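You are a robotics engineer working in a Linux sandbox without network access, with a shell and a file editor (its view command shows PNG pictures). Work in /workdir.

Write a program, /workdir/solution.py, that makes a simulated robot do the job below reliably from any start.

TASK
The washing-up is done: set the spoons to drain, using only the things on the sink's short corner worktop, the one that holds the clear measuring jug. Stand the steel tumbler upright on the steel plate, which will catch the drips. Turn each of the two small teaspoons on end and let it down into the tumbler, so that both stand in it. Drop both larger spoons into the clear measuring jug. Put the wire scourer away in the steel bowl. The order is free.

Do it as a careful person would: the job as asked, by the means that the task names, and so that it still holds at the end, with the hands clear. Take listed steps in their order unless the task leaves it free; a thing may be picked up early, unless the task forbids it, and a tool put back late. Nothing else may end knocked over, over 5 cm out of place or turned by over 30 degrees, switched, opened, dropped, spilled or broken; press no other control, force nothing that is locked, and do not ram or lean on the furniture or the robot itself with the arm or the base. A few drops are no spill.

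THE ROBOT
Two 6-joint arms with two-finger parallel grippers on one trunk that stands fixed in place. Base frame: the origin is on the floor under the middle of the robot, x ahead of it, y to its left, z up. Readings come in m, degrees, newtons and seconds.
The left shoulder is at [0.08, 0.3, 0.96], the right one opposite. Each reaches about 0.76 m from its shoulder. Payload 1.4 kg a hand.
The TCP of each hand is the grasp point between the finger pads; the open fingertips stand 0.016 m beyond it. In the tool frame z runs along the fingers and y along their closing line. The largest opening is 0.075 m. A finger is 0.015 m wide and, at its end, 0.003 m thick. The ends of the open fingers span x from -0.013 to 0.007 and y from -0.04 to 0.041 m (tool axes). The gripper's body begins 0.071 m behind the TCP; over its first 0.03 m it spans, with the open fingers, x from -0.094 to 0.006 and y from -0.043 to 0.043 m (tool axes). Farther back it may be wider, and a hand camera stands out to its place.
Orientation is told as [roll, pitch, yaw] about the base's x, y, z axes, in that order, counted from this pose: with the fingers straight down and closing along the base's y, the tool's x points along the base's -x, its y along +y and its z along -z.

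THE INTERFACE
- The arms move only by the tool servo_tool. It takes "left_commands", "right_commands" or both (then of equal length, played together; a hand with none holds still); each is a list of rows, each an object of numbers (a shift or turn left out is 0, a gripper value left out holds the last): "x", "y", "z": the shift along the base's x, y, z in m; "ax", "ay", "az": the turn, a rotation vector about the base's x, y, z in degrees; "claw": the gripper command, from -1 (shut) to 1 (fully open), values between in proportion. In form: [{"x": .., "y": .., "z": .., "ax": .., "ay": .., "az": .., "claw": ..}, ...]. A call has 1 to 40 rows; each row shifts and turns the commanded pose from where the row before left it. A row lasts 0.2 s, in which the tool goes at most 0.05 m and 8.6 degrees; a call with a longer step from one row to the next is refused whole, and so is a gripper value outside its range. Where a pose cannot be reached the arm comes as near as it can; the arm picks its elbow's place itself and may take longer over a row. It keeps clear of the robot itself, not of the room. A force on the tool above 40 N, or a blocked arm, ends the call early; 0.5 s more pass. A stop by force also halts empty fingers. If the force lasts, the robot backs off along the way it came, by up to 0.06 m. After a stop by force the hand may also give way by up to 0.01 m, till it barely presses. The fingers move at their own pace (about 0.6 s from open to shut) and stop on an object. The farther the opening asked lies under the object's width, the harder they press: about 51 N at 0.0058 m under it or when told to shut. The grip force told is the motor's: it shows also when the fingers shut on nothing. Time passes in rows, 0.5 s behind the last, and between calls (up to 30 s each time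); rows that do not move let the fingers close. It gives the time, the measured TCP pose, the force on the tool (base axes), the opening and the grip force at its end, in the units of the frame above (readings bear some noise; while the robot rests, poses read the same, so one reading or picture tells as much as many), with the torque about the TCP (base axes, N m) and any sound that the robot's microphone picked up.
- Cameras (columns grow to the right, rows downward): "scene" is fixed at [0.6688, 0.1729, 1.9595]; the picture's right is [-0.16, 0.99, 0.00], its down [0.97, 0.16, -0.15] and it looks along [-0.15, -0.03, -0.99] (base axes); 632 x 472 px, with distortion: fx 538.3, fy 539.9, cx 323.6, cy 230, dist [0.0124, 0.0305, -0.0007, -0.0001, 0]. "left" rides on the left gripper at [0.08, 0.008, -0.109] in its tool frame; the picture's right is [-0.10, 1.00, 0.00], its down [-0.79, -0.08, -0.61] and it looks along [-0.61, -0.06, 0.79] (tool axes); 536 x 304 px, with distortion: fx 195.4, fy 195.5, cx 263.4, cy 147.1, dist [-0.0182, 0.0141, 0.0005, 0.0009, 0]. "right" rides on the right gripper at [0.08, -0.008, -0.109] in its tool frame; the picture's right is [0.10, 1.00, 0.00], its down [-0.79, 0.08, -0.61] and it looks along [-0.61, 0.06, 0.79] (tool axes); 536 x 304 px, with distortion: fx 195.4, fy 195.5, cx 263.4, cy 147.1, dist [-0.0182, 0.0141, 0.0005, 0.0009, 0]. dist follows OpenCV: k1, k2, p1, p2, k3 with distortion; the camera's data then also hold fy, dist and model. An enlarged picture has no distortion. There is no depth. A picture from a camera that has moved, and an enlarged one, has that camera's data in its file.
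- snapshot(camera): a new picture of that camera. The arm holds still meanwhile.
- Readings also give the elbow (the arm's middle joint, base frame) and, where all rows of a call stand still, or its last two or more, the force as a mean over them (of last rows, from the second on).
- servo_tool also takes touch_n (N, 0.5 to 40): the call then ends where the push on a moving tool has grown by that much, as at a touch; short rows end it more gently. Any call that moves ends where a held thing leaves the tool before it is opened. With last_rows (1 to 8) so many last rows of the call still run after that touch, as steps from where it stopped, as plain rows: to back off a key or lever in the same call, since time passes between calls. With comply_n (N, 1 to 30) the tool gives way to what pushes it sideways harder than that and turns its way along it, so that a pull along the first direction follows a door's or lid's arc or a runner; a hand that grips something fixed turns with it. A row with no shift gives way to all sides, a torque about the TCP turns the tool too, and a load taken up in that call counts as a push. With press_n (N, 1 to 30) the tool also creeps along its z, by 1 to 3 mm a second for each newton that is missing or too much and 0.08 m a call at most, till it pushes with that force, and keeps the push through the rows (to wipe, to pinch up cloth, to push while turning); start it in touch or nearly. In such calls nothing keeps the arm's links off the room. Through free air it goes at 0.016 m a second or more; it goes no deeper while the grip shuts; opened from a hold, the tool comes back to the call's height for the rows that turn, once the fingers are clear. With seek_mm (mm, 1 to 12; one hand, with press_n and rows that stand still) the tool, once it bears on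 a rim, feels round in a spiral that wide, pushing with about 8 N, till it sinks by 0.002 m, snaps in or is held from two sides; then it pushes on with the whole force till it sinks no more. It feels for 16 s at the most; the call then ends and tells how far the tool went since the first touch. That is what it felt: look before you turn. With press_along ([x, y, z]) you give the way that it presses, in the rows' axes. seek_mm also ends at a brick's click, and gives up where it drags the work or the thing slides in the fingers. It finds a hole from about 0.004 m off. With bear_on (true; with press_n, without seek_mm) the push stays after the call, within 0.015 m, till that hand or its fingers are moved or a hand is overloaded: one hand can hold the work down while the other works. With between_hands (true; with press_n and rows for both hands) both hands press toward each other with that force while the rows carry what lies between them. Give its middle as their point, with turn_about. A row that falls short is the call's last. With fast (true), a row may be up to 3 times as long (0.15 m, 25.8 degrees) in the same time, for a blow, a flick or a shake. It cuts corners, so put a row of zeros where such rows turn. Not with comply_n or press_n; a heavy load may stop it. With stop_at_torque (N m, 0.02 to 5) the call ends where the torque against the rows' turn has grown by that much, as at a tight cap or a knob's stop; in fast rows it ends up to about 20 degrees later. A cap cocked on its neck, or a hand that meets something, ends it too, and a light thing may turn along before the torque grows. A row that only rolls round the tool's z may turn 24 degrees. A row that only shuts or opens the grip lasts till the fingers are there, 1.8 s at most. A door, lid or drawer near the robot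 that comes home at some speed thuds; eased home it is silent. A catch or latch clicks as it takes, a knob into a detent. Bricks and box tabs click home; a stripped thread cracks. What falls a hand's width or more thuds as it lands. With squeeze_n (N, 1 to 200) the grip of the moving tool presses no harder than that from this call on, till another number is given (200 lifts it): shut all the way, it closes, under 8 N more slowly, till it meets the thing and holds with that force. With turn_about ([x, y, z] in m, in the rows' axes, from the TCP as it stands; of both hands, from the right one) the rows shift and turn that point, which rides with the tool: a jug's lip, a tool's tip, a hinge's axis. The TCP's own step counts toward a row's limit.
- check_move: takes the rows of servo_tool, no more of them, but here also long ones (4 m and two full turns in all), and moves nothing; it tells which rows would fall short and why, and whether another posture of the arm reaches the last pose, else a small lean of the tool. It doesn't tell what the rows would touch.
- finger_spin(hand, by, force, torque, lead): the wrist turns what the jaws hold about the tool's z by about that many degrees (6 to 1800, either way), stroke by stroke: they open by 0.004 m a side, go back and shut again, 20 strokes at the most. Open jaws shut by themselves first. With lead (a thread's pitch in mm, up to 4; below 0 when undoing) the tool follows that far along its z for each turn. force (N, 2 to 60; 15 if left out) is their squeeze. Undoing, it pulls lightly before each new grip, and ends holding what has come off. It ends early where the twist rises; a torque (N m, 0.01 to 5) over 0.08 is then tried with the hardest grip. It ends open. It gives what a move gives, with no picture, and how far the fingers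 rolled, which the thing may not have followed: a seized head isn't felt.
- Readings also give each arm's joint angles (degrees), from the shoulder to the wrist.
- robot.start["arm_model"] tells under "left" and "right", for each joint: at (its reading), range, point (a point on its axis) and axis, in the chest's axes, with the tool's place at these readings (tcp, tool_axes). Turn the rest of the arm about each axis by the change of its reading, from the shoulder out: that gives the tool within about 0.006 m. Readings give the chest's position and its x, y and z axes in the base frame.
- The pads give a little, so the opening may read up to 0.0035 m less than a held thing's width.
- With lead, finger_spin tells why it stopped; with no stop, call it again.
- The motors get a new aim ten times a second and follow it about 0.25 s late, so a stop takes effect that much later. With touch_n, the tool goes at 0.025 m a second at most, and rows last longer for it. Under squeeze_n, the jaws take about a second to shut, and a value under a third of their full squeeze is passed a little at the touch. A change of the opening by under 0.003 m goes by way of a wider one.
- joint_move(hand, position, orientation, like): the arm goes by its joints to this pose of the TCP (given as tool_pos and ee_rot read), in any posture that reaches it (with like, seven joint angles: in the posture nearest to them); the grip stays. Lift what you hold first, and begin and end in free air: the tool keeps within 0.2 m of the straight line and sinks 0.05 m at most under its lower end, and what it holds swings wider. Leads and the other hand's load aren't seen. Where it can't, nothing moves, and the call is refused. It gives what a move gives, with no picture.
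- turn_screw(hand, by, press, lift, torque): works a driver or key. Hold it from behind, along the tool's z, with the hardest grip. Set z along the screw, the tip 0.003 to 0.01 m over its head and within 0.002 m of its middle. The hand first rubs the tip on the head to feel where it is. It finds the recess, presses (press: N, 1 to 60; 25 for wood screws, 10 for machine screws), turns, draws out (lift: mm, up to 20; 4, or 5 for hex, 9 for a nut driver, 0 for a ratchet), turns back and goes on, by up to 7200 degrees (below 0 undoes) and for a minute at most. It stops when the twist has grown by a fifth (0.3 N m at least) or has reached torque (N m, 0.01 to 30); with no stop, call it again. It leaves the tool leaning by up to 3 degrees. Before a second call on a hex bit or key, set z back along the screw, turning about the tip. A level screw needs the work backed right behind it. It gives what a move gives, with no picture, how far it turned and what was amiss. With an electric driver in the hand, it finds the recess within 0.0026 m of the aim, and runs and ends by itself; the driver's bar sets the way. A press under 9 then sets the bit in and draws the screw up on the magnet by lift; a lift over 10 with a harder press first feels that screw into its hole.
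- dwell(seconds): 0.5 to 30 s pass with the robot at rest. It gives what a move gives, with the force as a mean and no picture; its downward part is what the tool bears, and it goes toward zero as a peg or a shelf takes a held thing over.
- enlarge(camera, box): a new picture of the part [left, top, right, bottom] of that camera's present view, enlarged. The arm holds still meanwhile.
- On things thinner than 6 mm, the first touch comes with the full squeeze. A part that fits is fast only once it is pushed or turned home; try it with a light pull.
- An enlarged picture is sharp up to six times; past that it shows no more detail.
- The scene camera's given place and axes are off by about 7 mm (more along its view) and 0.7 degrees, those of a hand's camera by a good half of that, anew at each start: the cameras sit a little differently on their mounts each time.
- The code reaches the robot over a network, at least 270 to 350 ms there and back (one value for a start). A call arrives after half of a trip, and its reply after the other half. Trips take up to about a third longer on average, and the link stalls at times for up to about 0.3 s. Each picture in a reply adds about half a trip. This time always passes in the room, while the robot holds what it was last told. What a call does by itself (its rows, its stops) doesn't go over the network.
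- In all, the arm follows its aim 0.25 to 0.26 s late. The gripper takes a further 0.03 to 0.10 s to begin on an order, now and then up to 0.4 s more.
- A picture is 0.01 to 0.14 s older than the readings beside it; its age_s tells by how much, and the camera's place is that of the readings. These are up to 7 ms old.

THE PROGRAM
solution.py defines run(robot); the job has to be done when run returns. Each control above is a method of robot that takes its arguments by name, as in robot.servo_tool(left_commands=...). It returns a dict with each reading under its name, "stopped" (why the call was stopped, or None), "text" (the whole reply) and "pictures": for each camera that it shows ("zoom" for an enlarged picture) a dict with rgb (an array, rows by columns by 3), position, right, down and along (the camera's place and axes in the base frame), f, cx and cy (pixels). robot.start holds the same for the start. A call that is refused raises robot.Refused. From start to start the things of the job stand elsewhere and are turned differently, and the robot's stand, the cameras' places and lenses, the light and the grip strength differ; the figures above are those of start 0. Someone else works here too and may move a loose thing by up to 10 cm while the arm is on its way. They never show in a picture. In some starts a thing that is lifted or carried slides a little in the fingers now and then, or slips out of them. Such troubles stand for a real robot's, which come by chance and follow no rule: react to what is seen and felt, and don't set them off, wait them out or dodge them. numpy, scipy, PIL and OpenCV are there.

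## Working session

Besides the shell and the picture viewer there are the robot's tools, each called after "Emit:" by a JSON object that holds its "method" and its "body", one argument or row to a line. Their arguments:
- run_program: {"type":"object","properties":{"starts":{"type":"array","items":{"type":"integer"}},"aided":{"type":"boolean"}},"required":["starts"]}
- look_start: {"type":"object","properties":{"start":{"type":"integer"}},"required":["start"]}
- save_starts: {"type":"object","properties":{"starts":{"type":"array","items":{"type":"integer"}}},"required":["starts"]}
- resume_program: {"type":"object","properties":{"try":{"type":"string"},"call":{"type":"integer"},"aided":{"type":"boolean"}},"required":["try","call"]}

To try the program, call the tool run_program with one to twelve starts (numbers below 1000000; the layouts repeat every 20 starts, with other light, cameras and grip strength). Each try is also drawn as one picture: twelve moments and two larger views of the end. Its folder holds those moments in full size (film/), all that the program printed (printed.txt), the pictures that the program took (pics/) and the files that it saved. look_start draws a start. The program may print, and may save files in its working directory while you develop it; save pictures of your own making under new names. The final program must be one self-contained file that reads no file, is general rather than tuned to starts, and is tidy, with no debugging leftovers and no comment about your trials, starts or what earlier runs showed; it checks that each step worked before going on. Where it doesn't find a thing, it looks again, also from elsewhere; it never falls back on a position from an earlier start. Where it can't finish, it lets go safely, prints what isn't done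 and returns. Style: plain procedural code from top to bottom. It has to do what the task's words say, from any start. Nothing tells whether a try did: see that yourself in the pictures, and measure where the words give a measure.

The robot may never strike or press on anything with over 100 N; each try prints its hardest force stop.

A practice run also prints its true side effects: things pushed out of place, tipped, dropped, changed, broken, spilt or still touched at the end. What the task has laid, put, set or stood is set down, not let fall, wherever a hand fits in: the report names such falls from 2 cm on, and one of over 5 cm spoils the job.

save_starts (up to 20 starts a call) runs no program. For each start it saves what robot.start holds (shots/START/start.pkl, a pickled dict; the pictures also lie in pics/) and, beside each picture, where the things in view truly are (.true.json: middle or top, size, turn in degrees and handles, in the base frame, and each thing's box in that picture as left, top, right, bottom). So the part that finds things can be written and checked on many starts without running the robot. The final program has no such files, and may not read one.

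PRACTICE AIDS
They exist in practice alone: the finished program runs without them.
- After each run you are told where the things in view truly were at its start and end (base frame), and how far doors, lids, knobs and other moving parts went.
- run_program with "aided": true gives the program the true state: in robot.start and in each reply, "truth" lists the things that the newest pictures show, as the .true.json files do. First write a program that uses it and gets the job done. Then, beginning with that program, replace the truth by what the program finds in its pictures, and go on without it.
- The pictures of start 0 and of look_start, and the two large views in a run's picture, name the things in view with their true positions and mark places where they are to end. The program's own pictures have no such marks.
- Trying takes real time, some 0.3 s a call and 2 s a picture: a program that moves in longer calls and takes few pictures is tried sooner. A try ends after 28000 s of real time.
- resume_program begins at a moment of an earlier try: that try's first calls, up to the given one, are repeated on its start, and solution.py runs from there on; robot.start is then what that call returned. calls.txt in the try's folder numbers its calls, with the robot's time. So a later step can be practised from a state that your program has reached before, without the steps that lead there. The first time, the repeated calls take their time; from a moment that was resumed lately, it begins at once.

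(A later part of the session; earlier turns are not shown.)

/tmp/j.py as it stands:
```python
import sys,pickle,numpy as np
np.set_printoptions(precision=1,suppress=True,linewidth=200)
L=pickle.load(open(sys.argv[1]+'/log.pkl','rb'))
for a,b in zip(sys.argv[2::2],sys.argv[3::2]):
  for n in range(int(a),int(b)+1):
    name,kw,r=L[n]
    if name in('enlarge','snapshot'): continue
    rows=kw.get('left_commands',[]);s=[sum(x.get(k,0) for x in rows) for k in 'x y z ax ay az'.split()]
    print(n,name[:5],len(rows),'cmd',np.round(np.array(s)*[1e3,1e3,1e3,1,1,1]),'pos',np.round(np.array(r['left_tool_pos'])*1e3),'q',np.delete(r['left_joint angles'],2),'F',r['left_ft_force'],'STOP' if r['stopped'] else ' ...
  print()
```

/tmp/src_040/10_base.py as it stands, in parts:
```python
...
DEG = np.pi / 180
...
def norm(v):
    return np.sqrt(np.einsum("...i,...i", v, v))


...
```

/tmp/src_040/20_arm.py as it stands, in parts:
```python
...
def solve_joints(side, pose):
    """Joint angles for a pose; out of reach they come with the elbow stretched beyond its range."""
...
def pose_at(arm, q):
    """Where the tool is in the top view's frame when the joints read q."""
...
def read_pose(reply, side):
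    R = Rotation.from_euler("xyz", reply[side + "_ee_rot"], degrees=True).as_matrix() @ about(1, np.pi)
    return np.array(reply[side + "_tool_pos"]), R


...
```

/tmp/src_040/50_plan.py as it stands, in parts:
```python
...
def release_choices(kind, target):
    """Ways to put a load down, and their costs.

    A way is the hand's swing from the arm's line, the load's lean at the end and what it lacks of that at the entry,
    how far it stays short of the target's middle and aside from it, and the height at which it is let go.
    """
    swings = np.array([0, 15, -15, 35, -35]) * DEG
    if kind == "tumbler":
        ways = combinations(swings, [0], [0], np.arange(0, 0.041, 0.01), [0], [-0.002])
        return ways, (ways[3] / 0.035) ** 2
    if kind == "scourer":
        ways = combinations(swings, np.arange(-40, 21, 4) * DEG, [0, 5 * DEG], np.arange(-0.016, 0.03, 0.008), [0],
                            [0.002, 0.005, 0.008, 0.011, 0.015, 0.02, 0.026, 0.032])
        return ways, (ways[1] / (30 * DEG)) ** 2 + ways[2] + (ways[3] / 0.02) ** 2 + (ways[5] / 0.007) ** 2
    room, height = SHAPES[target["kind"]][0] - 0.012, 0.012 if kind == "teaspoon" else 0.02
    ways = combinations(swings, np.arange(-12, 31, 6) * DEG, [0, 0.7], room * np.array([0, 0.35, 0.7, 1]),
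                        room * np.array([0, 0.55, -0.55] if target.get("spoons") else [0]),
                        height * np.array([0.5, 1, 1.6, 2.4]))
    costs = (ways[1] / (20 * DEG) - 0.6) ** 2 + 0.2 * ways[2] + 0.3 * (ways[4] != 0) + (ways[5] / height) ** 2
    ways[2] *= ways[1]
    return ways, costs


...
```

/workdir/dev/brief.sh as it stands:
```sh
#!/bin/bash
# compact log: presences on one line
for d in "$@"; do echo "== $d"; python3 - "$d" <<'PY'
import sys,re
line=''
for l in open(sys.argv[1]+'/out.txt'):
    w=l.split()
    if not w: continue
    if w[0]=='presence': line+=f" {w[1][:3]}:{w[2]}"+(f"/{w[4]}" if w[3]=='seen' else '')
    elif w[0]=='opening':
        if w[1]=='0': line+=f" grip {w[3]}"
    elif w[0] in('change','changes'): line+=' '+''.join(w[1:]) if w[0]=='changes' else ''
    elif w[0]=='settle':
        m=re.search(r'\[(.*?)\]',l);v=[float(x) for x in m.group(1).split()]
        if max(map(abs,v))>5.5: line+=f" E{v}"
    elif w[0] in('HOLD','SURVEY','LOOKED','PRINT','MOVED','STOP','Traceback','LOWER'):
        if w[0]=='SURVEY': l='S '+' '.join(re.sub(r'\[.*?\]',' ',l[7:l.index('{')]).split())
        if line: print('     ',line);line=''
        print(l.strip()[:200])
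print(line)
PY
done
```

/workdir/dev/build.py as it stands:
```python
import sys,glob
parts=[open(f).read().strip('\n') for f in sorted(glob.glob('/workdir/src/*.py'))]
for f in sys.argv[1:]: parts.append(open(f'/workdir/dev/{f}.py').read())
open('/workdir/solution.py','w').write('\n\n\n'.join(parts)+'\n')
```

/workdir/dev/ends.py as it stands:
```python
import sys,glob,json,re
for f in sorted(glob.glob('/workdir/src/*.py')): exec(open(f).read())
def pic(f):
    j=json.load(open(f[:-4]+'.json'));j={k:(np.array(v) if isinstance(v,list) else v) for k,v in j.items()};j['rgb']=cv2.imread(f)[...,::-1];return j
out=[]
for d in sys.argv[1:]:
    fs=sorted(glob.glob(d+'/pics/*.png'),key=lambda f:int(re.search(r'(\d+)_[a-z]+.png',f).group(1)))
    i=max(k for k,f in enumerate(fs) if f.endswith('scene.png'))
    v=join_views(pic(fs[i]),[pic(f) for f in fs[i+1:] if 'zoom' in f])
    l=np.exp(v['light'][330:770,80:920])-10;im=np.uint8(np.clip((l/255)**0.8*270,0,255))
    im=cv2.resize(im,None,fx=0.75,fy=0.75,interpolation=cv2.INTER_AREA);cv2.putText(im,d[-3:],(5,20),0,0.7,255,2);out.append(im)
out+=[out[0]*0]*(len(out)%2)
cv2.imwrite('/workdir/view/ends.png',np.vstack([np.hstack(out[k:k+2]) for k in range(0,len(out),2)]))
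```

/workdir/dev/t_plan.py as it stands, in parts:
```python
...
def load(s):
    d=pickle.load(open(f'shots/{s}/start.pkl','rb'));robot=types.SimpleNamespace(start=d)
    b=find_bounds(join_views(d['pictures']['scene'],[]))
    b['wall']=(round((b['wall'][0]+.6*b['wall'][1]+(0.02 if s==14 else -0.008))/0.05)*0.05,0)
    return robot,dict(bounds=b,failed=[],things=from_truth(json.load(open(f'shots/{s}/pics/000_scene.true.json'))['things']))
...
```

```bash
cd /workdir; export OMP_NUM_THREADS=1 OPENBLAS_NUM_THREADS=1; cat > /tmp/k198.py <<'E'
import sys,glob,pickle
for f in sorted(glob.glob('/workdir/src/*.py')): exec(open(f).read())
np.set_printoptions(precision=1,suppress=True,linewidth=200)
L=pickle.load(open('runs/041_start198/log.pkl','rb'));S=pickle.load(open('/tmp/s198.pkl','rb'))
print([u for u in L[5][2]['truth'] if 'spoon' in u['name']][0])
last=None
for n in list(range(133,328)):
    name,kw,r=L[n]
    if 'left_tool_pos' in r: last=r
    if name in('snapshot',) and kw['camera']=='scene' and last['left_gripper_width']<0.04:
        arm=[a for m,a,s in S if m>=n or m==284][0][0];q=solve_joints('left',read_pose(last,'left'));pr,Rr=read_pose(last,'left');p,R=pose_at(arm,q)
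        u=min([u for u in r['truth'] if 'spoon' in u['name'] and 'centre' in u],key=lambda u:norm(np.array(u['centre'])-p))
        c=np.array(u['centre'])
        print(n,u['name'],'q',q/DEG,'pitch %.0f'%(-np.arcsin(R[2,2])/DEG),'in read frame',(c-pr)@Rr*1e3,'in model frame',(c-p)@R*1e3,'model-read',(p-pr)*1e3,'tilt',u['tilt'])
E
python3 /tmp/k198.py; python3 /tmp/j.py runs/041_start198 178 202 294 318
```

```text
{'name': 'teaspoon', 'centre': [0.462, 0.314, 0.827], 'size': [0.14, 0.029, 0.014], 'yaw': -159.0, 'tilt': 0, 'foot_top_z': [0.82, 0.834], 'handles': [[0.48, 0.321, 0.827]]}
148 teaspoon q [ 6.8 49.5 57.2 -1.5  1.1 -0. ] pitch 9 in read frame [  6.1   2.3 -17.5] in model frame [22.3 -5.7  5.6] model-read [-21.5   5.2  21.6] tilt 71
157 teaspoon q [  6.9  54.3  73.5 -23.1   1.2   0.3] pitch 8 in read frame [  4.3   3.2 -16.7] in model frame [21.6 -5.1  7.1] model-read [-22.1   5.3  22.5] tilt 71
188 spoon q [-12.1  70.2  29.7 -35.1   0.3   0.5] pitch -32 in read frame [ 29.   -6.1 -43.6] in model frame [ 57.6  -6.6 -23.5] model-read [-36.5   8.1  16.5] tilt 102
201 spoon q [-12.   84.7  36.2 -56.3   0.2   0.3] pitch -32 in read frame [ 27.1  -4.5 -34.8] in model frame [ 58.8  -5.5 -14. ] model-read [-38.    9.   17.9] tilt 102
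232 teaspoon q [ 7.1 45.7 57.3 -4.2  0.6  0.5] pitch 2 in read frame [ 30.3   3.7 -18.3] in model frame [48.5 -3.7  2.2] model-read [-23.9   4.5  21.5] tilt 77
244 teaspoon q [  7.   52.2  78.2 -31.6   0.8   0.5] pitch 2 in read frame [ 28.9   5.6 -18.5] in model frame [48.3 -2.2  2.9] model-read [-24.7   4.8  22.7] tilt 77
304 spoon q [-12.   68.   28.  -30.    0.1   0.2] pitch -31 in read frame [ 33.6  -2.9 -43.3] in model frame [ 61.4  -4.4 -24.4] model-read [-35.    8.7  17. ] tilt 100
316 spoon q [-11.9  66.8  59.8 -63.7   0.2   0.1] pitch -34 in read frame [ 32.5  -4.5 -25.4] in model frame [63.8 -6.2 -8.5] model-read [-35.    8.9  17.3] tilt 104
178 servo 5 cmd [ 12.  -0. -19.  -0.  -1.  -0.] pos [548. 186. 847.] q [13.7 55.8 51.8 59.6 94.9 12.2] F [-4.2, 0.5, 0.4] 
180 servo 3 cmd [  3.  -0. -13.  -0.   0.  -0.] pos [552. 184. 834.] q [13.7 57.6 51.4 58.1 94.9 12.2] F [-3.6, 0.0, 0.3] 
181 servo 2 cmd [ 0.  1.  7. -0. -1. -0.] pos [553. 186. 833.] q [13.5 57.  52.9 56.7 94.6 11.8] F [7.9, -2.1, 0.9] 
182 servo 2 cmd [-2.  1. -3.  1.  1.  1.] pos [551. 187. 834.] q [13.5 57.4 51.9 58.  94.7 12. ] F [-6.4, 1.6, -1.6] 
183 servo 3 cmd [0. 0. 0. 0. 0. 0.] pos [552. 187. 835.] q [13.5 57.3 51.9 58.1 94.9 12.1] F [0.0, 0.3, 0.7] 
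184 servo 8 cmd [-12.   3.  42.  -0.  -1.   0.] pos [541. 190. 867.] q [13.4 52.8 52.9 61.6 94.9 12.1] F [5.8, -1.9, -0.8] 
185 servo 40 cmd [ 260.  -47.  255.  -15. -101.   -7.] pos [ 798.  143. 1134.] q [ 12.1  69.6  29.8 -34.6  90.3  -0.1] F [-7.4, 0.7, 0.4] 
186 servo 4 cmd [0. 0. 0. 0. 0. 0.] pos [ 799.  143. 1134.] q [ 12.1  69.7  29.6 -34.5  90.4  -0.1] F [-0.4, 0.1, -0.5] 
187 servo 7 cmd [ 1.  1. -4.  0. -0.  0.] pos [ 800.  143. 1130.] q [ 12.1  70.3  29.5 -35.1  90.4  -0.5] F [-3.8, 0.7, 1.3] 
190 servo 10 cmd [  1.  -0. -21.   0.   1.  -0.] pos [ 802.  144. 1102.] q [ 12.   70.8  33.9 -39.   90.4  -0.5] F [-9.7, 2.6, -2.1] 
191 servo 8 cmd [-4. -1.  5. -0. -1. -0.] pos [ 799.  145. 1106.] q [ 12.   69.2  37.  -41.4  90.4  -0.5] F [-13.3, 3.5, -1.6] 
192 servo 11 cmd [  2.  -2. -27.   0.   1.  -0.] pos [ 801.  144. 1087.] q [ 12.1  70.6  38.  -43.1  90.4  -0.6] F [-5.4, 2.0, 0.9] 
193 servo 9 cmd [ -1.  -0. -13.  -0.  -1.  -0.] pos [ 800.  144. 1075.] q [ 12.   71.7  39.4 -46.8  90.3  -0.3] F [-1.9, 1.1, 2.2] 
194 servo 9 cmd [ -0.  -0. -16.   0.   0.   0.] pos [ 801.  143. 1056.] q [ 12.1  73.1  40.7 -49.   90.3  -0.5] F [-3.2, 0.1, 0.9] 
195 servo 9 cmd [ -0.   0. -15.  -0.   0.   0.] pos [ 801.  143. 1041.] q [ 12.1  74.   41.7 -50.6  90.3  -0.5] F [-1.7, 0.7, 1.2] 
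196 servo 8 cmd [ -0.   0. -12.  -0.  -0.  -0.] pos [ 801.  142. 1030.] q [ 12.1  76.   41.  -52.4  90.4  -0.5] F [-3.1, 1.6, 1.0] 
197 servo 9 cmd [ -0.   0. -18.   0.   0.   0.] pos [ 800.  144. 1016.] q [ 12.   77.   42.1 -54.6  90.2  -0.1] F [-2.1, 0.4, 1.1] 
198 servo 10 cmd [ 1. -0. -8.  0. -1.  0.] pos [ 802.  143. 1001.] q [ 12.   79.8  39.9 -55.2  90.2  -0.3] F [-3.3, 1.5, 1.4] 
199 servo 9 cmd [ -0.   0. -11.  -0.  -0.   0.] pos [800. 143. 994.] q [ 12.1  81.1  39.7 -57.   90.3  -0.3] F [-0.6, -0.4, 1.4] 
200 servo 10 cmd [  1.   0. -18.   0.   1.   0.] pos [803. 142. 973.] q [ 12.   84.6  36.3 -56.3  90.3  -0.3] F [-0.3, 0.3, 1.8] 

295 servo 4 cmd [ 9. -1. -8. -0. -1. -0.] pos [509. 324. 834.] q [-2.9 41.8 80.2 44.4 89.7 -3. ] F [-2.0, 0.0, 1.1] 
296 servo 3 cmd [0. 0. 0. 0. 0. 0.] pos [509. 324. 834.] q [-2.9 41.8 80.2 44.4 89.6 -2.8] F [-3.6, -0.3, 0.2] 
297 servo 8 cmd [-11.  -0.  44.   0.  -1.   0.] pos [497. 324. 867.] q [-2.9 37.1 80.4 49.1 89.7 -2.8] F [1.5, 0.3, -3.2] 
298 servo 40 cmd [ 288. -176.  306.  -10. -100.  -14.] pos [ 787.  149. 1184.] q [ 11.8  64.6  27.6 -26.9  90.3  -0.3] F [1.4, 0.3, 0.7] 
299 servo 8 cmd [  6.  -1. -20.   0.   0.  -0.] pos [ 795.  149. 1160.] q [ 11.7  67.6  27.3 -29.6  90.3  -0.3] F [5.8, -1.0, 1.3] 
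300 servo 8 cmd [-4. -3.  5. -0. -1. -0.] pos [ 790.  147. 1165.] q [ 11.9  65.2  32.3 -33.7  90.3  -0.3] F [-12.7, 3.3, -2.5] 
301 servo 8 cmd [  5.  -2. -10.   0.   2.  -0.] pos [ 798.  144. 1144.] q [ 12.   68.7  27.4 -29.4  90.3   0. ] F [9.3, -1.8, 0.4] 
302 servo 10 cmd [-7.  2. 18.  0. -2.  0.] pos [ 790.  146. 1156.] q [ 12.   64.7  34.1 -33.7  90.1  -0.2] F [-9.4, 2.9, -3.5] 
303 servo 10 cmd [ 5. -0. -8.  0.  1.  0.] pos [ 796.  144. 1150.] q [ 12.   67.9  28.2 -30.1  90.1  -0.2] F [9.9, -2.1, 0.3] 
306 servo 9 cmd [ -2.   1. -14.  -0.  -0.   0.] pos [ 787.  147. 1154.] q [ 12.   63.6  38.  -37.8  90.2  -0.2] F [-15.7, 2.9, -3.1] 
307 servo 13 cmd [  4.  -1. -39.   1.   3.  -0.] pos [ 794.  145. 1118.] q [ 12.   65.6  39.7 -38.8  90.2  -0.3] F [-2.3, 1.0, 0.8] 
308 servo 3 cmd [-6.  2. -4. -0. -1. -0.] pos [ 789.  146. 1100.] q [ 12.   63.7  47.2 -44.   90.2  -0.2] F [4.9, -1.1, -0.4] 
309 servo 3 cmd [ -0.   0. -15.  -0.  -1.   0.] pos [ 786.  146. 1102.] q [ 12.   63.9  48.4 -47.5  90.2  -0.2] F [6.1, -1.1, 0.8] 
310 servo 4 cmd [ -2.   1. -20.   0.   0.   0.] pos [ 783.  147. 1078.] q [ 12.   64.1  53.  -52.1  90.2  -0.2] F [6.5, -1.2, 1.2] 
311 servo 3 cmd [ -1.   1. -12.   0.   0.  -0.] pos [ 784.  148. 1067.] q [ 12.   64.8  53.9 -53.1  90.3  -0.2] F [-1.4, 0.2, 1.5] 
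312 servo 3 cmd [ -3.   0. -13.  -0.  -0.   0.] pos [ 781.  148. 1054.] q [ 12.   65.7  55.9 -56.6  90.2  -0.2] F [-0.5, 0.5, -0.2] 
313 servo 3 cmd [ -3.   1. -17.   0.   0.   0.] pos [ 778.  148. 1042.] q [ 12.1  66.3  57.7 -59.5  90.3  -0.2] F [1.0, -0.3, 1.6] 
314 servo 3 cmd [ -2.   1. -17.   0.   0.   0.] pos [ 773.  150. 1037.] q [ 11.9  66.6  60.  -63.8  90.2  -0.1] F [1.8, -0.9, 1.9] 
315 servo 4 cmd [-1.  2. 22. -0. -3. -0.] pos [ 774.  151. 1036.] q [ 11.9  66.7  59.8 -63.6  90.2  -0.1] F [1.5, 0.0, -0.3] 
318 servo 3 cmd [0. 0. 0. 0. 0. 0.] pos [ 774.  150. 1036.] q [ 11.9  66.7  59.8 -63.6  90.3  -0.1] F [0.2, -0.4, 0.3] 
```

```bash
cd /workdir; export OMP_NUM_THREADS=1 OPENBLAS_NUM_THREADS=1; (python3 dev/t_plan.py $(seq 0 9) > /tmp/pa1 2>&1 & python3 dev/t_plan.py $(seq 10 19) > /tmp/pa2 2>&1; wait); python3 - <<'E'
p='src/50_plan.py'
s=open(p).read()
old="np.arange(-12, 31, 6) * DEG, [0, 0.7], room * np.array([0, 0.35, 0.7, 1]),"
assert old in s
open(p,'w').write(s.replace(old,"np.arange(-24, 31, 6) * DEG, [0, 0.7], room * np.array([0, 0.35, 0.7, 1, -0.35]),"))
E
(python3 dev/t_plan.py $(seq 0 9) > /tmp/pb1 2>&1 & python3 dev/t_plan.py $(seq 10 19) > /tmp/pb2 2>&1; wait); python3 - <<'E'
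A=open('/tmp/pa1').readlines()+open('/tmp/pa2').readlines();B=open('/tmp/pb1').readlines()+open('/tmp/pb2').readlines()
import re
for a,b in zip(A,B):
    n=a.split()[0];ta,tb=a.split()[-1],b.split()[-1]
    for x,y in zip(re.sub(r' \d+s$','',a.strip()).split(' | '),re.sub(r' \d+s$','',b.strip()).split(' | ')):
        if x!=y: print(n,x,'  ->  ',y)
    print(n,'time',ta,tb)
E
```

```text
0 time 15s 22s
1 time 13s 18s
2 tea l c0.7/0.9 b0 e-1 l12 g0 o0,0 L12 p12>12 f6 E91>103   ->   tea l c0.7/0.9 b0 e-1 l12 g0 o6,-0 L12 p12>12 f6 E90>102
2 time 14s 17s
3 time 15s 21s
4 time 19s 22s
5 time 16s 19s
6 time 13s 17s
7 tea l c0.5/0.8 b0 e-1 l12 g0 o0,0 L12 p12>12 f6 E95>107   ->   tea l c0.5/0.8 b0 e-1 l12 g0 o6,0 L12 p12>12 f6 E94>105
7 time 14s 21s
8 tea l c0.6/0.9 b-10 e-1 l12 g0 o-6,0 L12 p2>2 f6 E48>64   ->   tea l c0.6/0.9 b-10 e-1 l12 g0 o-12,-0 L12 p2>2 f6 E50>67
8 time 18s 24s
9 tea l c1.1/1.3 b-10 e-1 l12 g0 o0,0 L12 p2>2 f6 E61>72   ->   tea l c1.1/1.3 b-10 e-1 l12 g0 o6,0 L12 p2>2 f6 E60>69
9 time 15s 18s
10 time 13s 20s
11 tea l c1.5/1.8 b-10 e-1 l12 g0 o-6,-0 L18 p8>8 f6 E53>70   ->   tea l c1.5/1.8 b-10 e-1 l12 g0 o0,0 L18 p8>8 f6 E52>67
11 time 16s 21s
12 time 16s 18s
13 time 16s 21s
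14 spo l c0.6/0.9 b-10 e-1 l16 g0 o-13,0 L12 p2>2 f10 E68>95   ->   spo l c0.6/0.9 b-10 e-1 l16 g0 o-25,0 L12 p2>2 f10 E70>99
14 time 18s 24s
15 tea l c0.5/0.8 b0 e-1 l12 g0 o-6,0 L12 p12>12 f6 E58>75   ->   tea l c0.5/0.8 b0 e-1 l12 g0 o-12,-0 L12 p12>12 f6 E59>78
15 time 16s 16s
16 tea l c0.5/0.8 b0 e-1 l12 g0 o0,0 L12 p12>12 f6 E84>96   ->   tea l c0.5/0.8 b0 e-1 l12 g0 o-6,-0 L12 p12>12 f6 E84>98
16 time 13s 19s
17 time 16s 23s
18 time 11s 15s
19 time 18s 23s
```

```bash
cd /workdir; python3 - <<'E'
p='src/50_plan.py'
s=open(p).read()
old="    costs = (ways[1] / (20 * DEG) - 0.6) ** 2 + 0.2 * ways[2] + 0.3 * (ways[4] != 0) + (ways[5] / height) ** 2\n"
new=("    costs = (ways[1] / (20 * DEG) - 0.6) ** 2 + 0.2 * ways[2] + 0.2 * (ways[3] < 0) + 0.3 * (ways[4] != 0)\n"
     "    costs += (ways[5] / height) ** 2\n")
assert old in s
open(p,'w').write(s.replace(old,new))
E
awk 'length>122' src/*.py; diff -r /tmp/src_040 src; python3 dev/build.py wrap e6
```

```text
diff -r /tmp/src_040/50_plan.py src/50_plan.py
233c233
<     ways = combinations(swings, np.arange(-12, 31, 6) * DEG, [0, 0.7], room * np.array([0, 0.35, 0.7, 1]),
---
>     ways = combinations(swings, np.arange(-24, 31, 6) * DEG, [0, 0.7], room * np.array([0, 0.35, 0.7, 1, -0.35]),
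236c236,237
<     costs = (ways[1] / (20 * DEG) - 0.6) ** 2 + 0.2 * ways[2] + 0.3 * (ways[4] != 0) + (ways[5] / height) ** 2
---
>     costs = (ways[1] / (20 * DEG) - 0.6) ** 2 + 0.2 * ways[2] + 0.2 * (ways[3] < 0) + 0.3 * (ways[4] != 0)
>     costs += (ways[5] / height) ** 2
```

Emit:
{"method": "run_program", "body": {
  "starts": [198,118,138,158,167,162],
  "aided": true
}}

```text
start 198: the program ran to its end; ended at 608 s after 304 calls; force stops 0; side effects: none; picture: runs/043_start198/film.png
truly, at the start (base frame, m): steel tumbler middle [0.491, 0.43, 0.866], turned -171.0 degrees; steel dinner plate middle [0.721, 0.387, 0.83], turned -145.0 degrees; teaspoon middle [0.462, 0.314, 0.827], turned -159.0 degrees; tumbler top [0.491, 0.43, 0.824], turned -171.0 degrees; teaspoon middle [0.45, 0.23, 0.827], turned 0.0 degrees; spoon middle [0.478, 0.18, 0.829], turned 0.0 degrees; measuring jug middle [0.805, 0.123, 0.892], turned -111.0 degrees; spoon middle [0.42, 0.004, 0.829], turned 1.0 degrees; steel scourer middle [0.445, -0.088, 0.837], turned 56.0 degrees; used steel bowl middle [0.617, -0.05, 0.845], turned -116.0 degrees; sink unit cupboard door middle [0.374, 0.218, 0.47], turned to 0.0 degrees (shut 0.0, open 94.0)
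truly, at the end (base frame, m): steel tumbler middle [0.714, 0.386, 0.87], turned 170.0 degrees; steel dinner plate middle [0.721, 0.387, 0.83], turned -145.0 degrees; teaspoon middle [0.73, 0.387, 0.891], turned -172.0 degrees; tumbler top [0.714, 0.386, 0.828], turned 170.0 degrees; teaspoon middle [0.72, 0.386, 0.891], turned 8.0 degrees; spoon middle [0.801, 0.143, 0.902], turned 172.0 degrees; measuring jug middle [0.804, 0.125, 0.892], turned -110.0 degrees; spoon middle [0.801, 0.13, 0.905], turned 163.0 degrees; steel scourer middle [0.626, -0.045, 0.841], turned 49.0 degrees; used steel bowl middle [0.617, -0.05, 0.845], turned -116.0 degrees
truly, parts that move: sink unit cupboard door turns from 0 (shut) to 94 (open) degrees: 0 at the start, 0 to 0 on the way, 0 at the end; tap spout turns from 0 (shut) to 60 (open) degrees: 0 at the start, 0 to 0 on the way, 0 at the end
The job is done.

start 118: the program ran to its end; ended at 653 s after 315 calls; force stops 0; side effects: none; picture: runs/043_start118/film.png
truly, at the start (base frame, m): steel tumbler middle [0.491, 0.43, 0.866], turned -171.0 degrees; steel dinner plate middle [0.721, 0.387, 0.83], turned -145.0 degrees; teaspoon middle [0.462, 0.314, 0.827], turned -159.0 degrees; tumbler top [0.491, 0.43, 0.824], turned -171.0 degrees; teaspoon middle [0.45, 0.23, 0.827], turned 0.0 degrees; spoon middle [0.478, 0.18, 0.829], turned 0.0 degrees; measuring jug middle [0.805, 0.123, 0.892], turned -111.0 degrees; spoon middle [0.42, 0.004, 0.829], turned 1.0 degrees; steel scourer middle [0.445, -0.088, 0.837], turned 56.0 degrees; used steel bowl middle [0.617, -0.05, 0.845], turned -116.0 degrees; sink unit cupboard door middle [0.374, 0.218, 0.47], turned to 0.0 degrees (shut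 0.0, open 94.0)
truly, at the end (base frame, m): steel tumbler middle [0.711, 0.386, 0.87], turned 169.0 degrees; steel dinner plate middle [0.721, 0.387, 0.83], turned -145.0 degrees; teaspoon middle [0.726, 0.389, 0.89], turned -167.0 degrees; tumbler top [0.711, 0.386, 0.828], turned 169.0 degrees; teaspoon middle [0.72, 0.38, 0.891], turned 0.0 degrees; spoon middle [0.811, 0.153, 0.905], turned 157.0 degrees; measuring jug middle [0.805, 0.123, 0.892], turned -111.0 degrees; spoon middle [0.801, 0.141, 0.902], turned 176.0 degrees; steel scourer middle [0.625, -0.044, 0.841], turned 57.0 degrees; used steel bowl middle [0.617, -0.05, 0.845], turned -116.0 degrees
truly, parts that move: sink unit cupboard door turns from 0 (shut) to 94 (open) degrees: 0 at the start, 0 to 0 on the way, 0 at the end; tap spout turns from 0 (shut) to 60 (open) degrees: 0 at the start, 0 to 0 on the way, 0 at the end
take: the scourer no longer shows where it was
The job is done.

start 138: the program ran to its end; ended at 697 s after 346 calls; force stops 0; side effects: none; picture: runs/043_start138/film.png
truly, at the start (base frame, m): steel tumbler middle [0.491, 0.43, 0.866], turned -171.0 degrees; steel dinner plate middle [0.721, 0.387, 0.83], turned -145.0 degrees; teaspoon middle [0.462, 0.314, 0.827], turned -159.0 degrees; tumbler top [0.491, 0.43, 0.824], turned -171.0 degrees; teaspoon middle [0.45, 0.23, 0.827], turned 0.0 degrees; spoon middle [0.478, 0.18, 0.829], turned 0.0 degrees; measuring jug middle [0.805, 0.123, 0.892], turned -111.0 degrees; spoon middle [0.42, 0.004, 0.829], turned 1.0 degrees; steel scourer middle [0.445, -0.088, 0.837], turned 56.0 degrees; used steel bowl middle [0.617, -0.05, 0.845], turned -116.0 degrees; sink unit cupboard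 door middle [0.374, 0.218, 0.47], turned to 0.0 degrees (shut 0.0, open 94.0)
truly, at the end (base frame, m): steel tumbler middle [0.72, 0.387, 0.87], turned 169.0 degrees; steel dinner plate middle [0.721, 0.387, 0.83], turned -145.0 degrees; teaspoon middle [0.737, 0.389, 0.892], turned -168.0 degrees; tumbler top [0.72, 0.387, 0.828], turned 169.0 degrees; teaspoon middle [0.727, 0.388, 0.891], turned 11.0 degrees; spoon middle [0.801, 0.122, 0.906], turned 167.0 degrees; measuring jug middle [0.805, 0.123, 0.892], turned -111.0 degrees; spoon middle [0.802, 0.138, 0.901], turned 176.0 degrees; steel scourer middle [0.626, -0.046, 0.841], turned 50.0 degrees; used steel bowl middle [0.617, -0.05, 0.845], turned -116.0 degrees
truly, parts that move: sink unit cupboard door turns from 0 (shut) to 94 (open) degrees: 0 at the start, 0 to 0 on the way, 0 at the end; tap spout turns from 0 (shut) to 60 (open) degrees: 0 at the start, 0 to 0 on the way, 0 at the end
take: the spoon no longer shows where it was
The job is done.

start 158: the program ran to its end; ended at 616 s after 296 calls; force stops 0; side effects: none; picture: runs/043_start158/film.png
truly, at the start (base frame, m): steel tumbler middle [0.491, 0.43, 0.866], turned -171.0 degrees; steel dinner plate middle [0.721, 0.387, 0.83], turned -145.0 degrees; teaspoon middle [0.462, 0.314, 0.827], turned -159.0 degrees; tumbler top [0.491, 0.43, 0.824], turned -171.0 degrees; teaspoon middle [0.45, 0.23, 0.827], turned 0.0 degrees; spoon middle [0.478, 0.18, 0.829], turned 0.0 degrees; measuring jug middle [0.805, 0.123, 0.892], turned -111.0 degrees; spoon middle [0.42, 0.004, 0.829], turned 1.0 degrees; steel scourer middle [0.445, -0.088, 0.837], turned 56.0 degrees; used steel bowl middle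 [0.617, -0.05, 0.845], turned -116.0 degrees; sink unit cupboard door middle [0.374, 0.218, 0.47], turned to 0.0 degrees (shut 0.0, open 94.0)
truly, at the end (base frame, m): steel tumbler middle [0.721, 0.386, 0.87], turned 169.0 degrees; steel dinner plate middle [0.721, 0.387, 0.83], turned -145.0 degrees; teaspoon middle [0.73, 0.386, 0.891], turned -171.0 degrees; tumbler top [0.721, 0.386, 0.828], turned 169.0 degrees; teaspoon middle [0.741, 0.39, 0.894], turned 6.0 degrees; spoon middle [0.798, 0.141, 0.902], turned 174.0 degrees; measuring jug middle [0.802, 0.126, 0.892], turned -108.0 degrees; spoon middle [0.8, 0.134, 0.904], turned 170.0 degrees; steel scourer middle [0.626, -0.046, 0.841], turned 54.0 degrees; used steel bowl middle [0.617, -0.05, 0.845], turned -116.0 degrees
truly, parts that move: sink unit cupboard door turns from 0 (shut) to 94 (open) degrees: 0 at the start, 0 to 0 on the way, 0 at the end; tap spout turns from 0 (shut) to 60 (open) degrees: 0 at the start, 0 to 0 on the way, 0 at the end
The job is done.

start 167: the program ran to its end; ended at 525 s after 256 calls; force stops 0; side effects: none; picture: runs/043_start167/film.png
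truly, at the start (base frame, m): steel tumbler middle [0.346, 0.47, 0.866], turned 42.0 degrees; steel dinner plate middle [0.626, 0.425, 0.83], turned -2.0 degrees; teaspoon middle [0.346, 0.373, 0.827], turned -4.0 degrees; tumbler top [0.346, 0.47, 0.824], turned 42.0 degrees; teaspoon middle [0.4, 0.28, 0.827], turned 0.0 degrees; spoon middle [0.428, 0.23, 0.829], turned 0.0 degrees; measuring jug middle [0.797, 0.186, 0.892], turned 16.0 degrees; spoon middle [0.352, 0.119, 0.829], turned 36.0 degrees; steel scourer middle [0.397, -0.01, 0.837], turned 5.0 degrees; used steel bowl middle [0.629, 0.0, 0.845], turned -104.0 degrees; tap spout middle [0.747, -0.36, 1.092], turned to 0.0 degrees (shut 0.0, open 60.0); tap lever middle [0.825, -0.42, 0.892], turned to 0.0 degrees (shut 0.0, open 40.0)
truly, at the end (base frame, m): steel tumbler middle [0.626, 0.426, 0.87], turned 24.0 degrees; steel dinner plate middle [0.626, 0.425, 0.83], turned -3.0 degrees; teaspoon middle [0.644, 0.432, 0.895], turned 10.0 degrees; tumbler top [0.626, 0.426, 0.828], turned 24.0 degrees; teaspoon middle [0.632, 0.427, 0.891], turned 18.0 degrees; spoon middle [0.792, 0.19, 0.908], turned -40.0 degrees; measuring jug middle [0.797, 0.186, 0.892], turned 16.0 degrees; spoon middle [0.787, 0.181, 0.904], turned -7.0 degrees; steel scourer middle [0.638, -0.005, 0.841], turned 19.0 degrees; used steel bowl middle [0.629, 0.0, 0.845], turned -104.0 degrees
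truly, parts that move: tap spout turns from 0 (shut) to 60 (open) degrees: 0 at the start, 0 to 0 on the way, 0 at the end; tap lever turns from 0 (shut) to 40 (open) degrees: 0 at the start, 0 to 0 on the way, 0 at the end
The job is done.

start 162: the program ran to its end; ended at 557 s after 286 calls; force stops 0; side effects: none; picture: runs/043_start162/film.png
truly, at the start (base frame, m): steel tumbler middle [0.431, 0.386, 0.866], turned 33.0 degrees; steel dinner plate middle [0.65, 0.346, 0.83], turned 94.0 degrees; teaspoon middle [0.416, 0.306, 0.827], turned -2.0 degrees; teaspoon middle [0.452, 0.243, 0.827], turned 7.0 degrees; spoon middle [0.478, 0.18, 0.829], turned 0.0 degrees; measuring jug middle [0.79, 0.102, 0.892], turned 86.0 degrees; spoon middle [0.458, 0.017, 0.829], turned -99.0 degrees; steel scourer middle [0.369, -0.032, 0.837], turned 94.0 degrees; used steel bowl middle [0.586, -0.008, 0.845], turned -178.0 degrees; sink unit cupboard door middle [0.374, 0.218, 0.47], turned to 0.0 degrees (shut 0.0, open 94.0)
truly, at the end (base frame, m): steel tumbler middle [0.65, 0.346, 0.87], turned 23.0 degrees; steel dinner plate middle [0.65, 0.346, 0.83], turned 94.0 degrees; teaspoon middle [0.67, 0.35, 0.893], turned 0.0 degrees; tumbler top [0.65, 0.346, 0.828], turned 23.0 degrees; teaspoon middle [0.657, 0.344, 0.891], turned 3.0 degrees; spoon middle [0.748, 0.088, 0.916], turned 129.0 degrees; measuring jug middle [0.79, 0.101, 0.892], turned 86.0 degrees; spoon middle [0.792, 0.082, 0.904], turned -23.0 degrees; steel scourer middle [0.595, -0.012, 0.841], turned 110.0 degrees; used steel bowl middle [0.586, -0.008, 0.845], turned -178.0 degrees
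truly, parts that move: sink unit cupboard door turns from 0 (shut) to 94 (open) degrees: 0 at the start, 0 to 0 on the way, 0 at the end
take: the spoon no longer shows where it was
The job is done.
```

```bash
cd /workdir; export OMP_NUM_THREADS=1 OPENBLAS_NUM_THREADS=1; python3 dev/build.py; for d in runs/043*; do echo "== $d"; bash dev/brief.sh $d | awk '/^HOLD/{k=$2} k=="spoon" && /^(HOLD|LOWER|MOVED|PRINT|STOP)/' | cut -c1-190; done; python3 dev/ends.py runs/043* 2>/dev/null
```

```text
== runs/043_start118
HOLD spoon left cost 1.4/5.5 beta -20 end -1 lever 0.164 width 0.0389  n182 t355.9
LOWER -11/-5 -4/-0 1/6 -5/5 -1/3 -2/1 0/2 -2/0 0/1 -2/-0 err [ 1. -0. -2.] gap 24  entry off [-14.   3.   1.] low -1 tilt 101/78 n219 t456.1
HOLD spoon left cost 0.9/8.3 beta -20 end -1 lever 0.165 width 0.0389  n272 t551.1
LOWER -0/-0 -3/-0 1/5 -4/4 1/6 -2/4 -3/2 -1/3 3/3 2/5 11/16 err [-3.  0. 39.] gap 57  entry off [-14.   3.   1.] low -2 tilt 106/73 n302 t634.0
MOVED spoon [811. 153. 905.] tilt 117 from [802. 142. 902.] hand 0.113 n 305 t 638.2
PRINT The job is done. n315 t649.4
== runs/043_start138
HOLD spoon left cost 0.9/5.4 beta -20 end -1 lever 0.164 width 0.0389  n212 t418.9
PRINT take: the spoon no longer shows where it was n215 t438.7
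HOLD spoon left cost 1.4/6.4 beta -20 end -1 lever 0.164 width 0.0389  n225 t450.1
LOWER 16/-1 -14/2 3/5 -8/5 -10/4 -3/8 2/1 2/6 -9/6 5/1 -2/2 err [ 0.  0. -2.] gap 14  entry off [-10.   1.  -4.] low -6 tilt 101/78 n262 t531.9
HOLD spoon left cost 0.4/9.5 beta -20 end -1 lever 0.085 width 0.0081 RELAY n275 t546.7
LOWER -2/4 -3/3 0/6 err [4. 0. 0.] gap 4  n292 t591.1
HOLD spoon left cost 0.6/6.0 beta -10 end -1 lever 0.160 width 0.0389  n303 t601.5
LOWER -1/3 -6/5 -2/-5 4/1 -1/5 -3/8 -3/6 9/6 1/7 1/-2 6/2 8/5 err [1. 0. 8.] gap 36  entry off [-10.   0.  -5.] low -8 tilt 107/73 n333 t678.6
PRINT The job is done. n346 t693.2
== runs/043_start158
HOLD spoon left cost 0.9/3.9 beta -20 end -1 lever 0.164 width 0.0389  n133 t258.8
LOWER -0/0 -10/-4 -6/-8 4/2 -8/3 -9/3 -5/5 8/3 -2/0 -9/4 5/1 err [-0.  0.  5.] gap 22  entry off [-19.   1.  -5.] low -7 tilt 101/79 n162 t341.2
HOLD spoon left cost 1.4/7.6 beta -20 end -1 lever 0.164 width 0.0389  n254 t520.1
LOWER 0/6 0/10 -8/5 -5/6 -2/6 -4/5 2/-0 -3/3 1/-0 7/4 9/22 err [-3. -1. 24.] gap 53  entry off [-9. -2. -3.] low -7 tilt 107/73 n283 t596.9
PRINT The job is done. n296 t611.9
== runs/043_start162
HOLD spoon left cost 1.4/2.0 beta -20 end -1 lever 0.164 width 0.0389  n113 t200.7
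LOWER -2/-13 -7/-20 -1/-21 1/4 -3/3 0/5 -2/4 -4/3 -1/4 -1/4 -2/3 err [ 0. -1. -2.] gap 14  entry off [-6. -0.  2.] low 1 tilt 88/88 n142 t264.2
MOVED spoon [792.  82. 904.] tilt 54 from [767.  92. 931.] hand 0.117 n 145 t 268.0
HOLD spoon left cost 0.9/2.6 beta -20 end -1 lever 0.164 width 0.0389  n155 t278.2
MOVED spoon [417. 194. 829.] tilt 1 from [478. 180. 829.] hand 0.133 n 159 t 303.7
PRINT take: the spoon no longer shows where it was n160 t303.7
HOLD spoon left cost 6.2/7.8 beta -20 end -1 lever 0.163 width 0.0389  n206 t386.9
LOWER -9/-19 -3/-21 1/-20 -5/1 -3/0 2/4 -1/3 -4/3 -4/3 -1/5 -2/4 0/5 -2/3 err [-1. -0. -2.] gap 14  entry off [-4. -2.  1.] low 1 tilt 90/90 n235 t465.1
== runs/043_start167
HOLD spoon left cost 0.6/1.0 beta -10 end -1 lever 0.160 width 0.0389  n105 t208.4
LOWER 2/-0 -6/-15 -3/-18 0/5 1/7 -3/4 -4/2 3/6 -0/5 2/7 -2/5 err [ 1.  0. -2.] gap 14  entry off [-3. -1. -3.] low -4 tilt 85/86 n131 t271.2
MOVED spoon [787. 182. 904.] tilt 54 from [773. 183. 925.] hand 0.104 n 134 t 275.3
HOLD spoon left cost 0.9/2.2 beta -20 end -1 lever 0.164 width 0.0389  n142 t285.7
LOWER -2/-14 -6/-19 3/-16 -1/6 -6/3 -6/2 0/6 -1/5 -5/5 -1/4 2/6 -1/5 1/5 err [-0.  1.  1.] gap 17  entry off [-3.  2. -2.] low -3 tilt 88/89 n173 t361.7
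== runs/043_start198
HOLD spoon left cost 0.9/4.7 beta -20 end -1 lever 0.164 width 0.0389  n174 t330.6
LOWER 2/-0 -8/-1 7/10 -9/1 -5/-12 8/0 -3/0 -6/1 -10/1 2/-0 5/1 err [-0. -0.  5.] gap 21  entry off [-17.   2.   2.] low 0 tilt 101/78 n203 t416.6
HOLD spoon left cost 1.5/8.1 beta -20 end -1 lever 0.164 width 0.0389  n256 t510.4
LOWER -10/5 3/6 -10/5 -4/4 -1/7 -7/6 -11/5 0/-3 2/5 4/2 13/12 10/12 err [-0. -1. 10.] gap 38  entry off [-12.  -2.   3.] low -1 tilt 106/73 n291 t589.9
PRINT The job is done. n304 t604.6
```

View /workdir/view/ends.png

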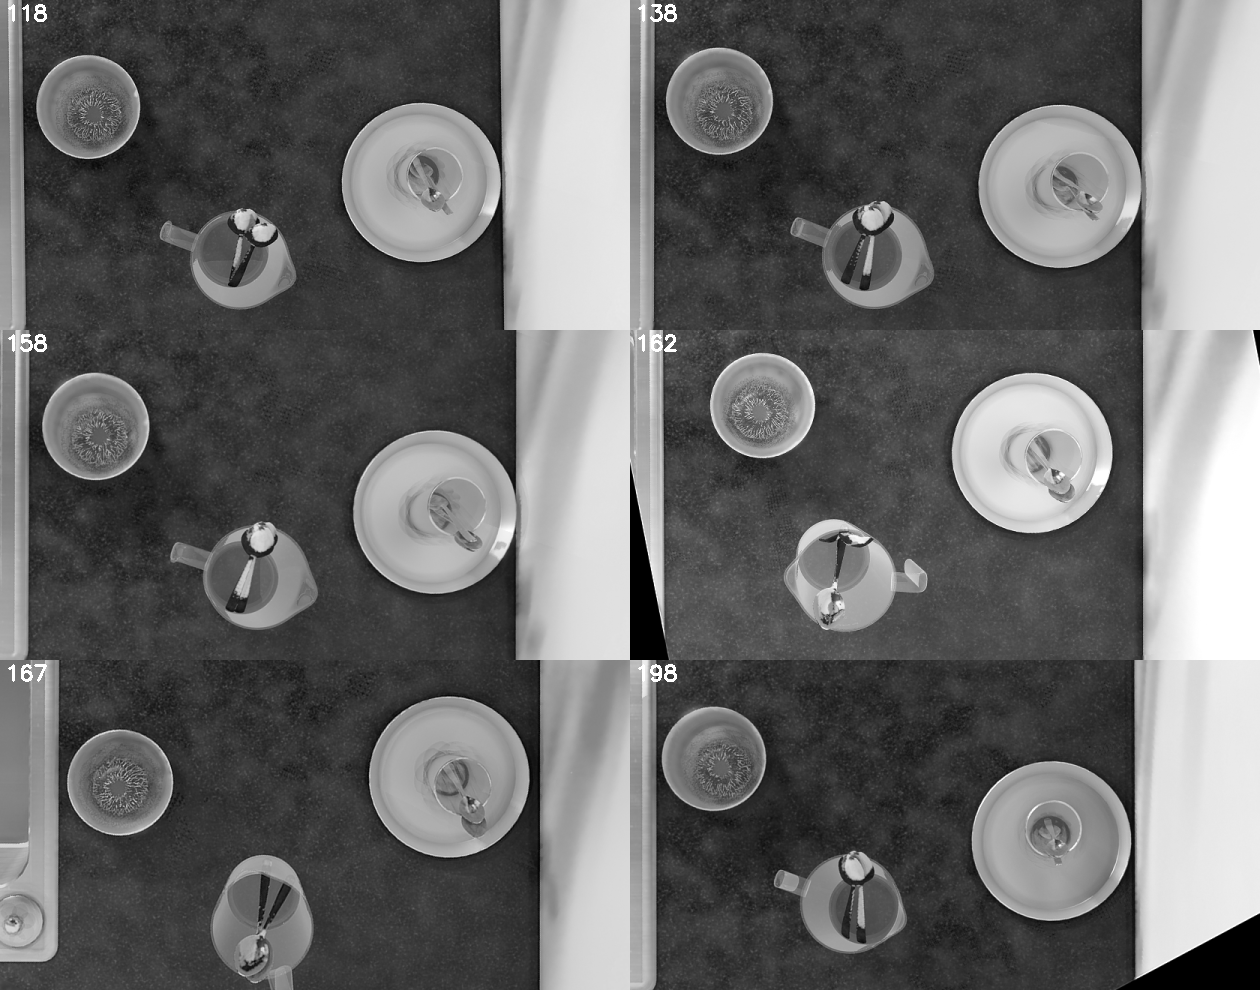

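```bash
cd /workdir; python3 dev/build.py; python3 -m py_compile solution.py && echo ok; grep -c "pickle\|truth" solution.py; cp solution.py /tmp/final_044.py; cp solution.py final_044.bak; rm -rf /tmp/src_044; cp -r src /tmp/src_044
```

```text
ok
0
```

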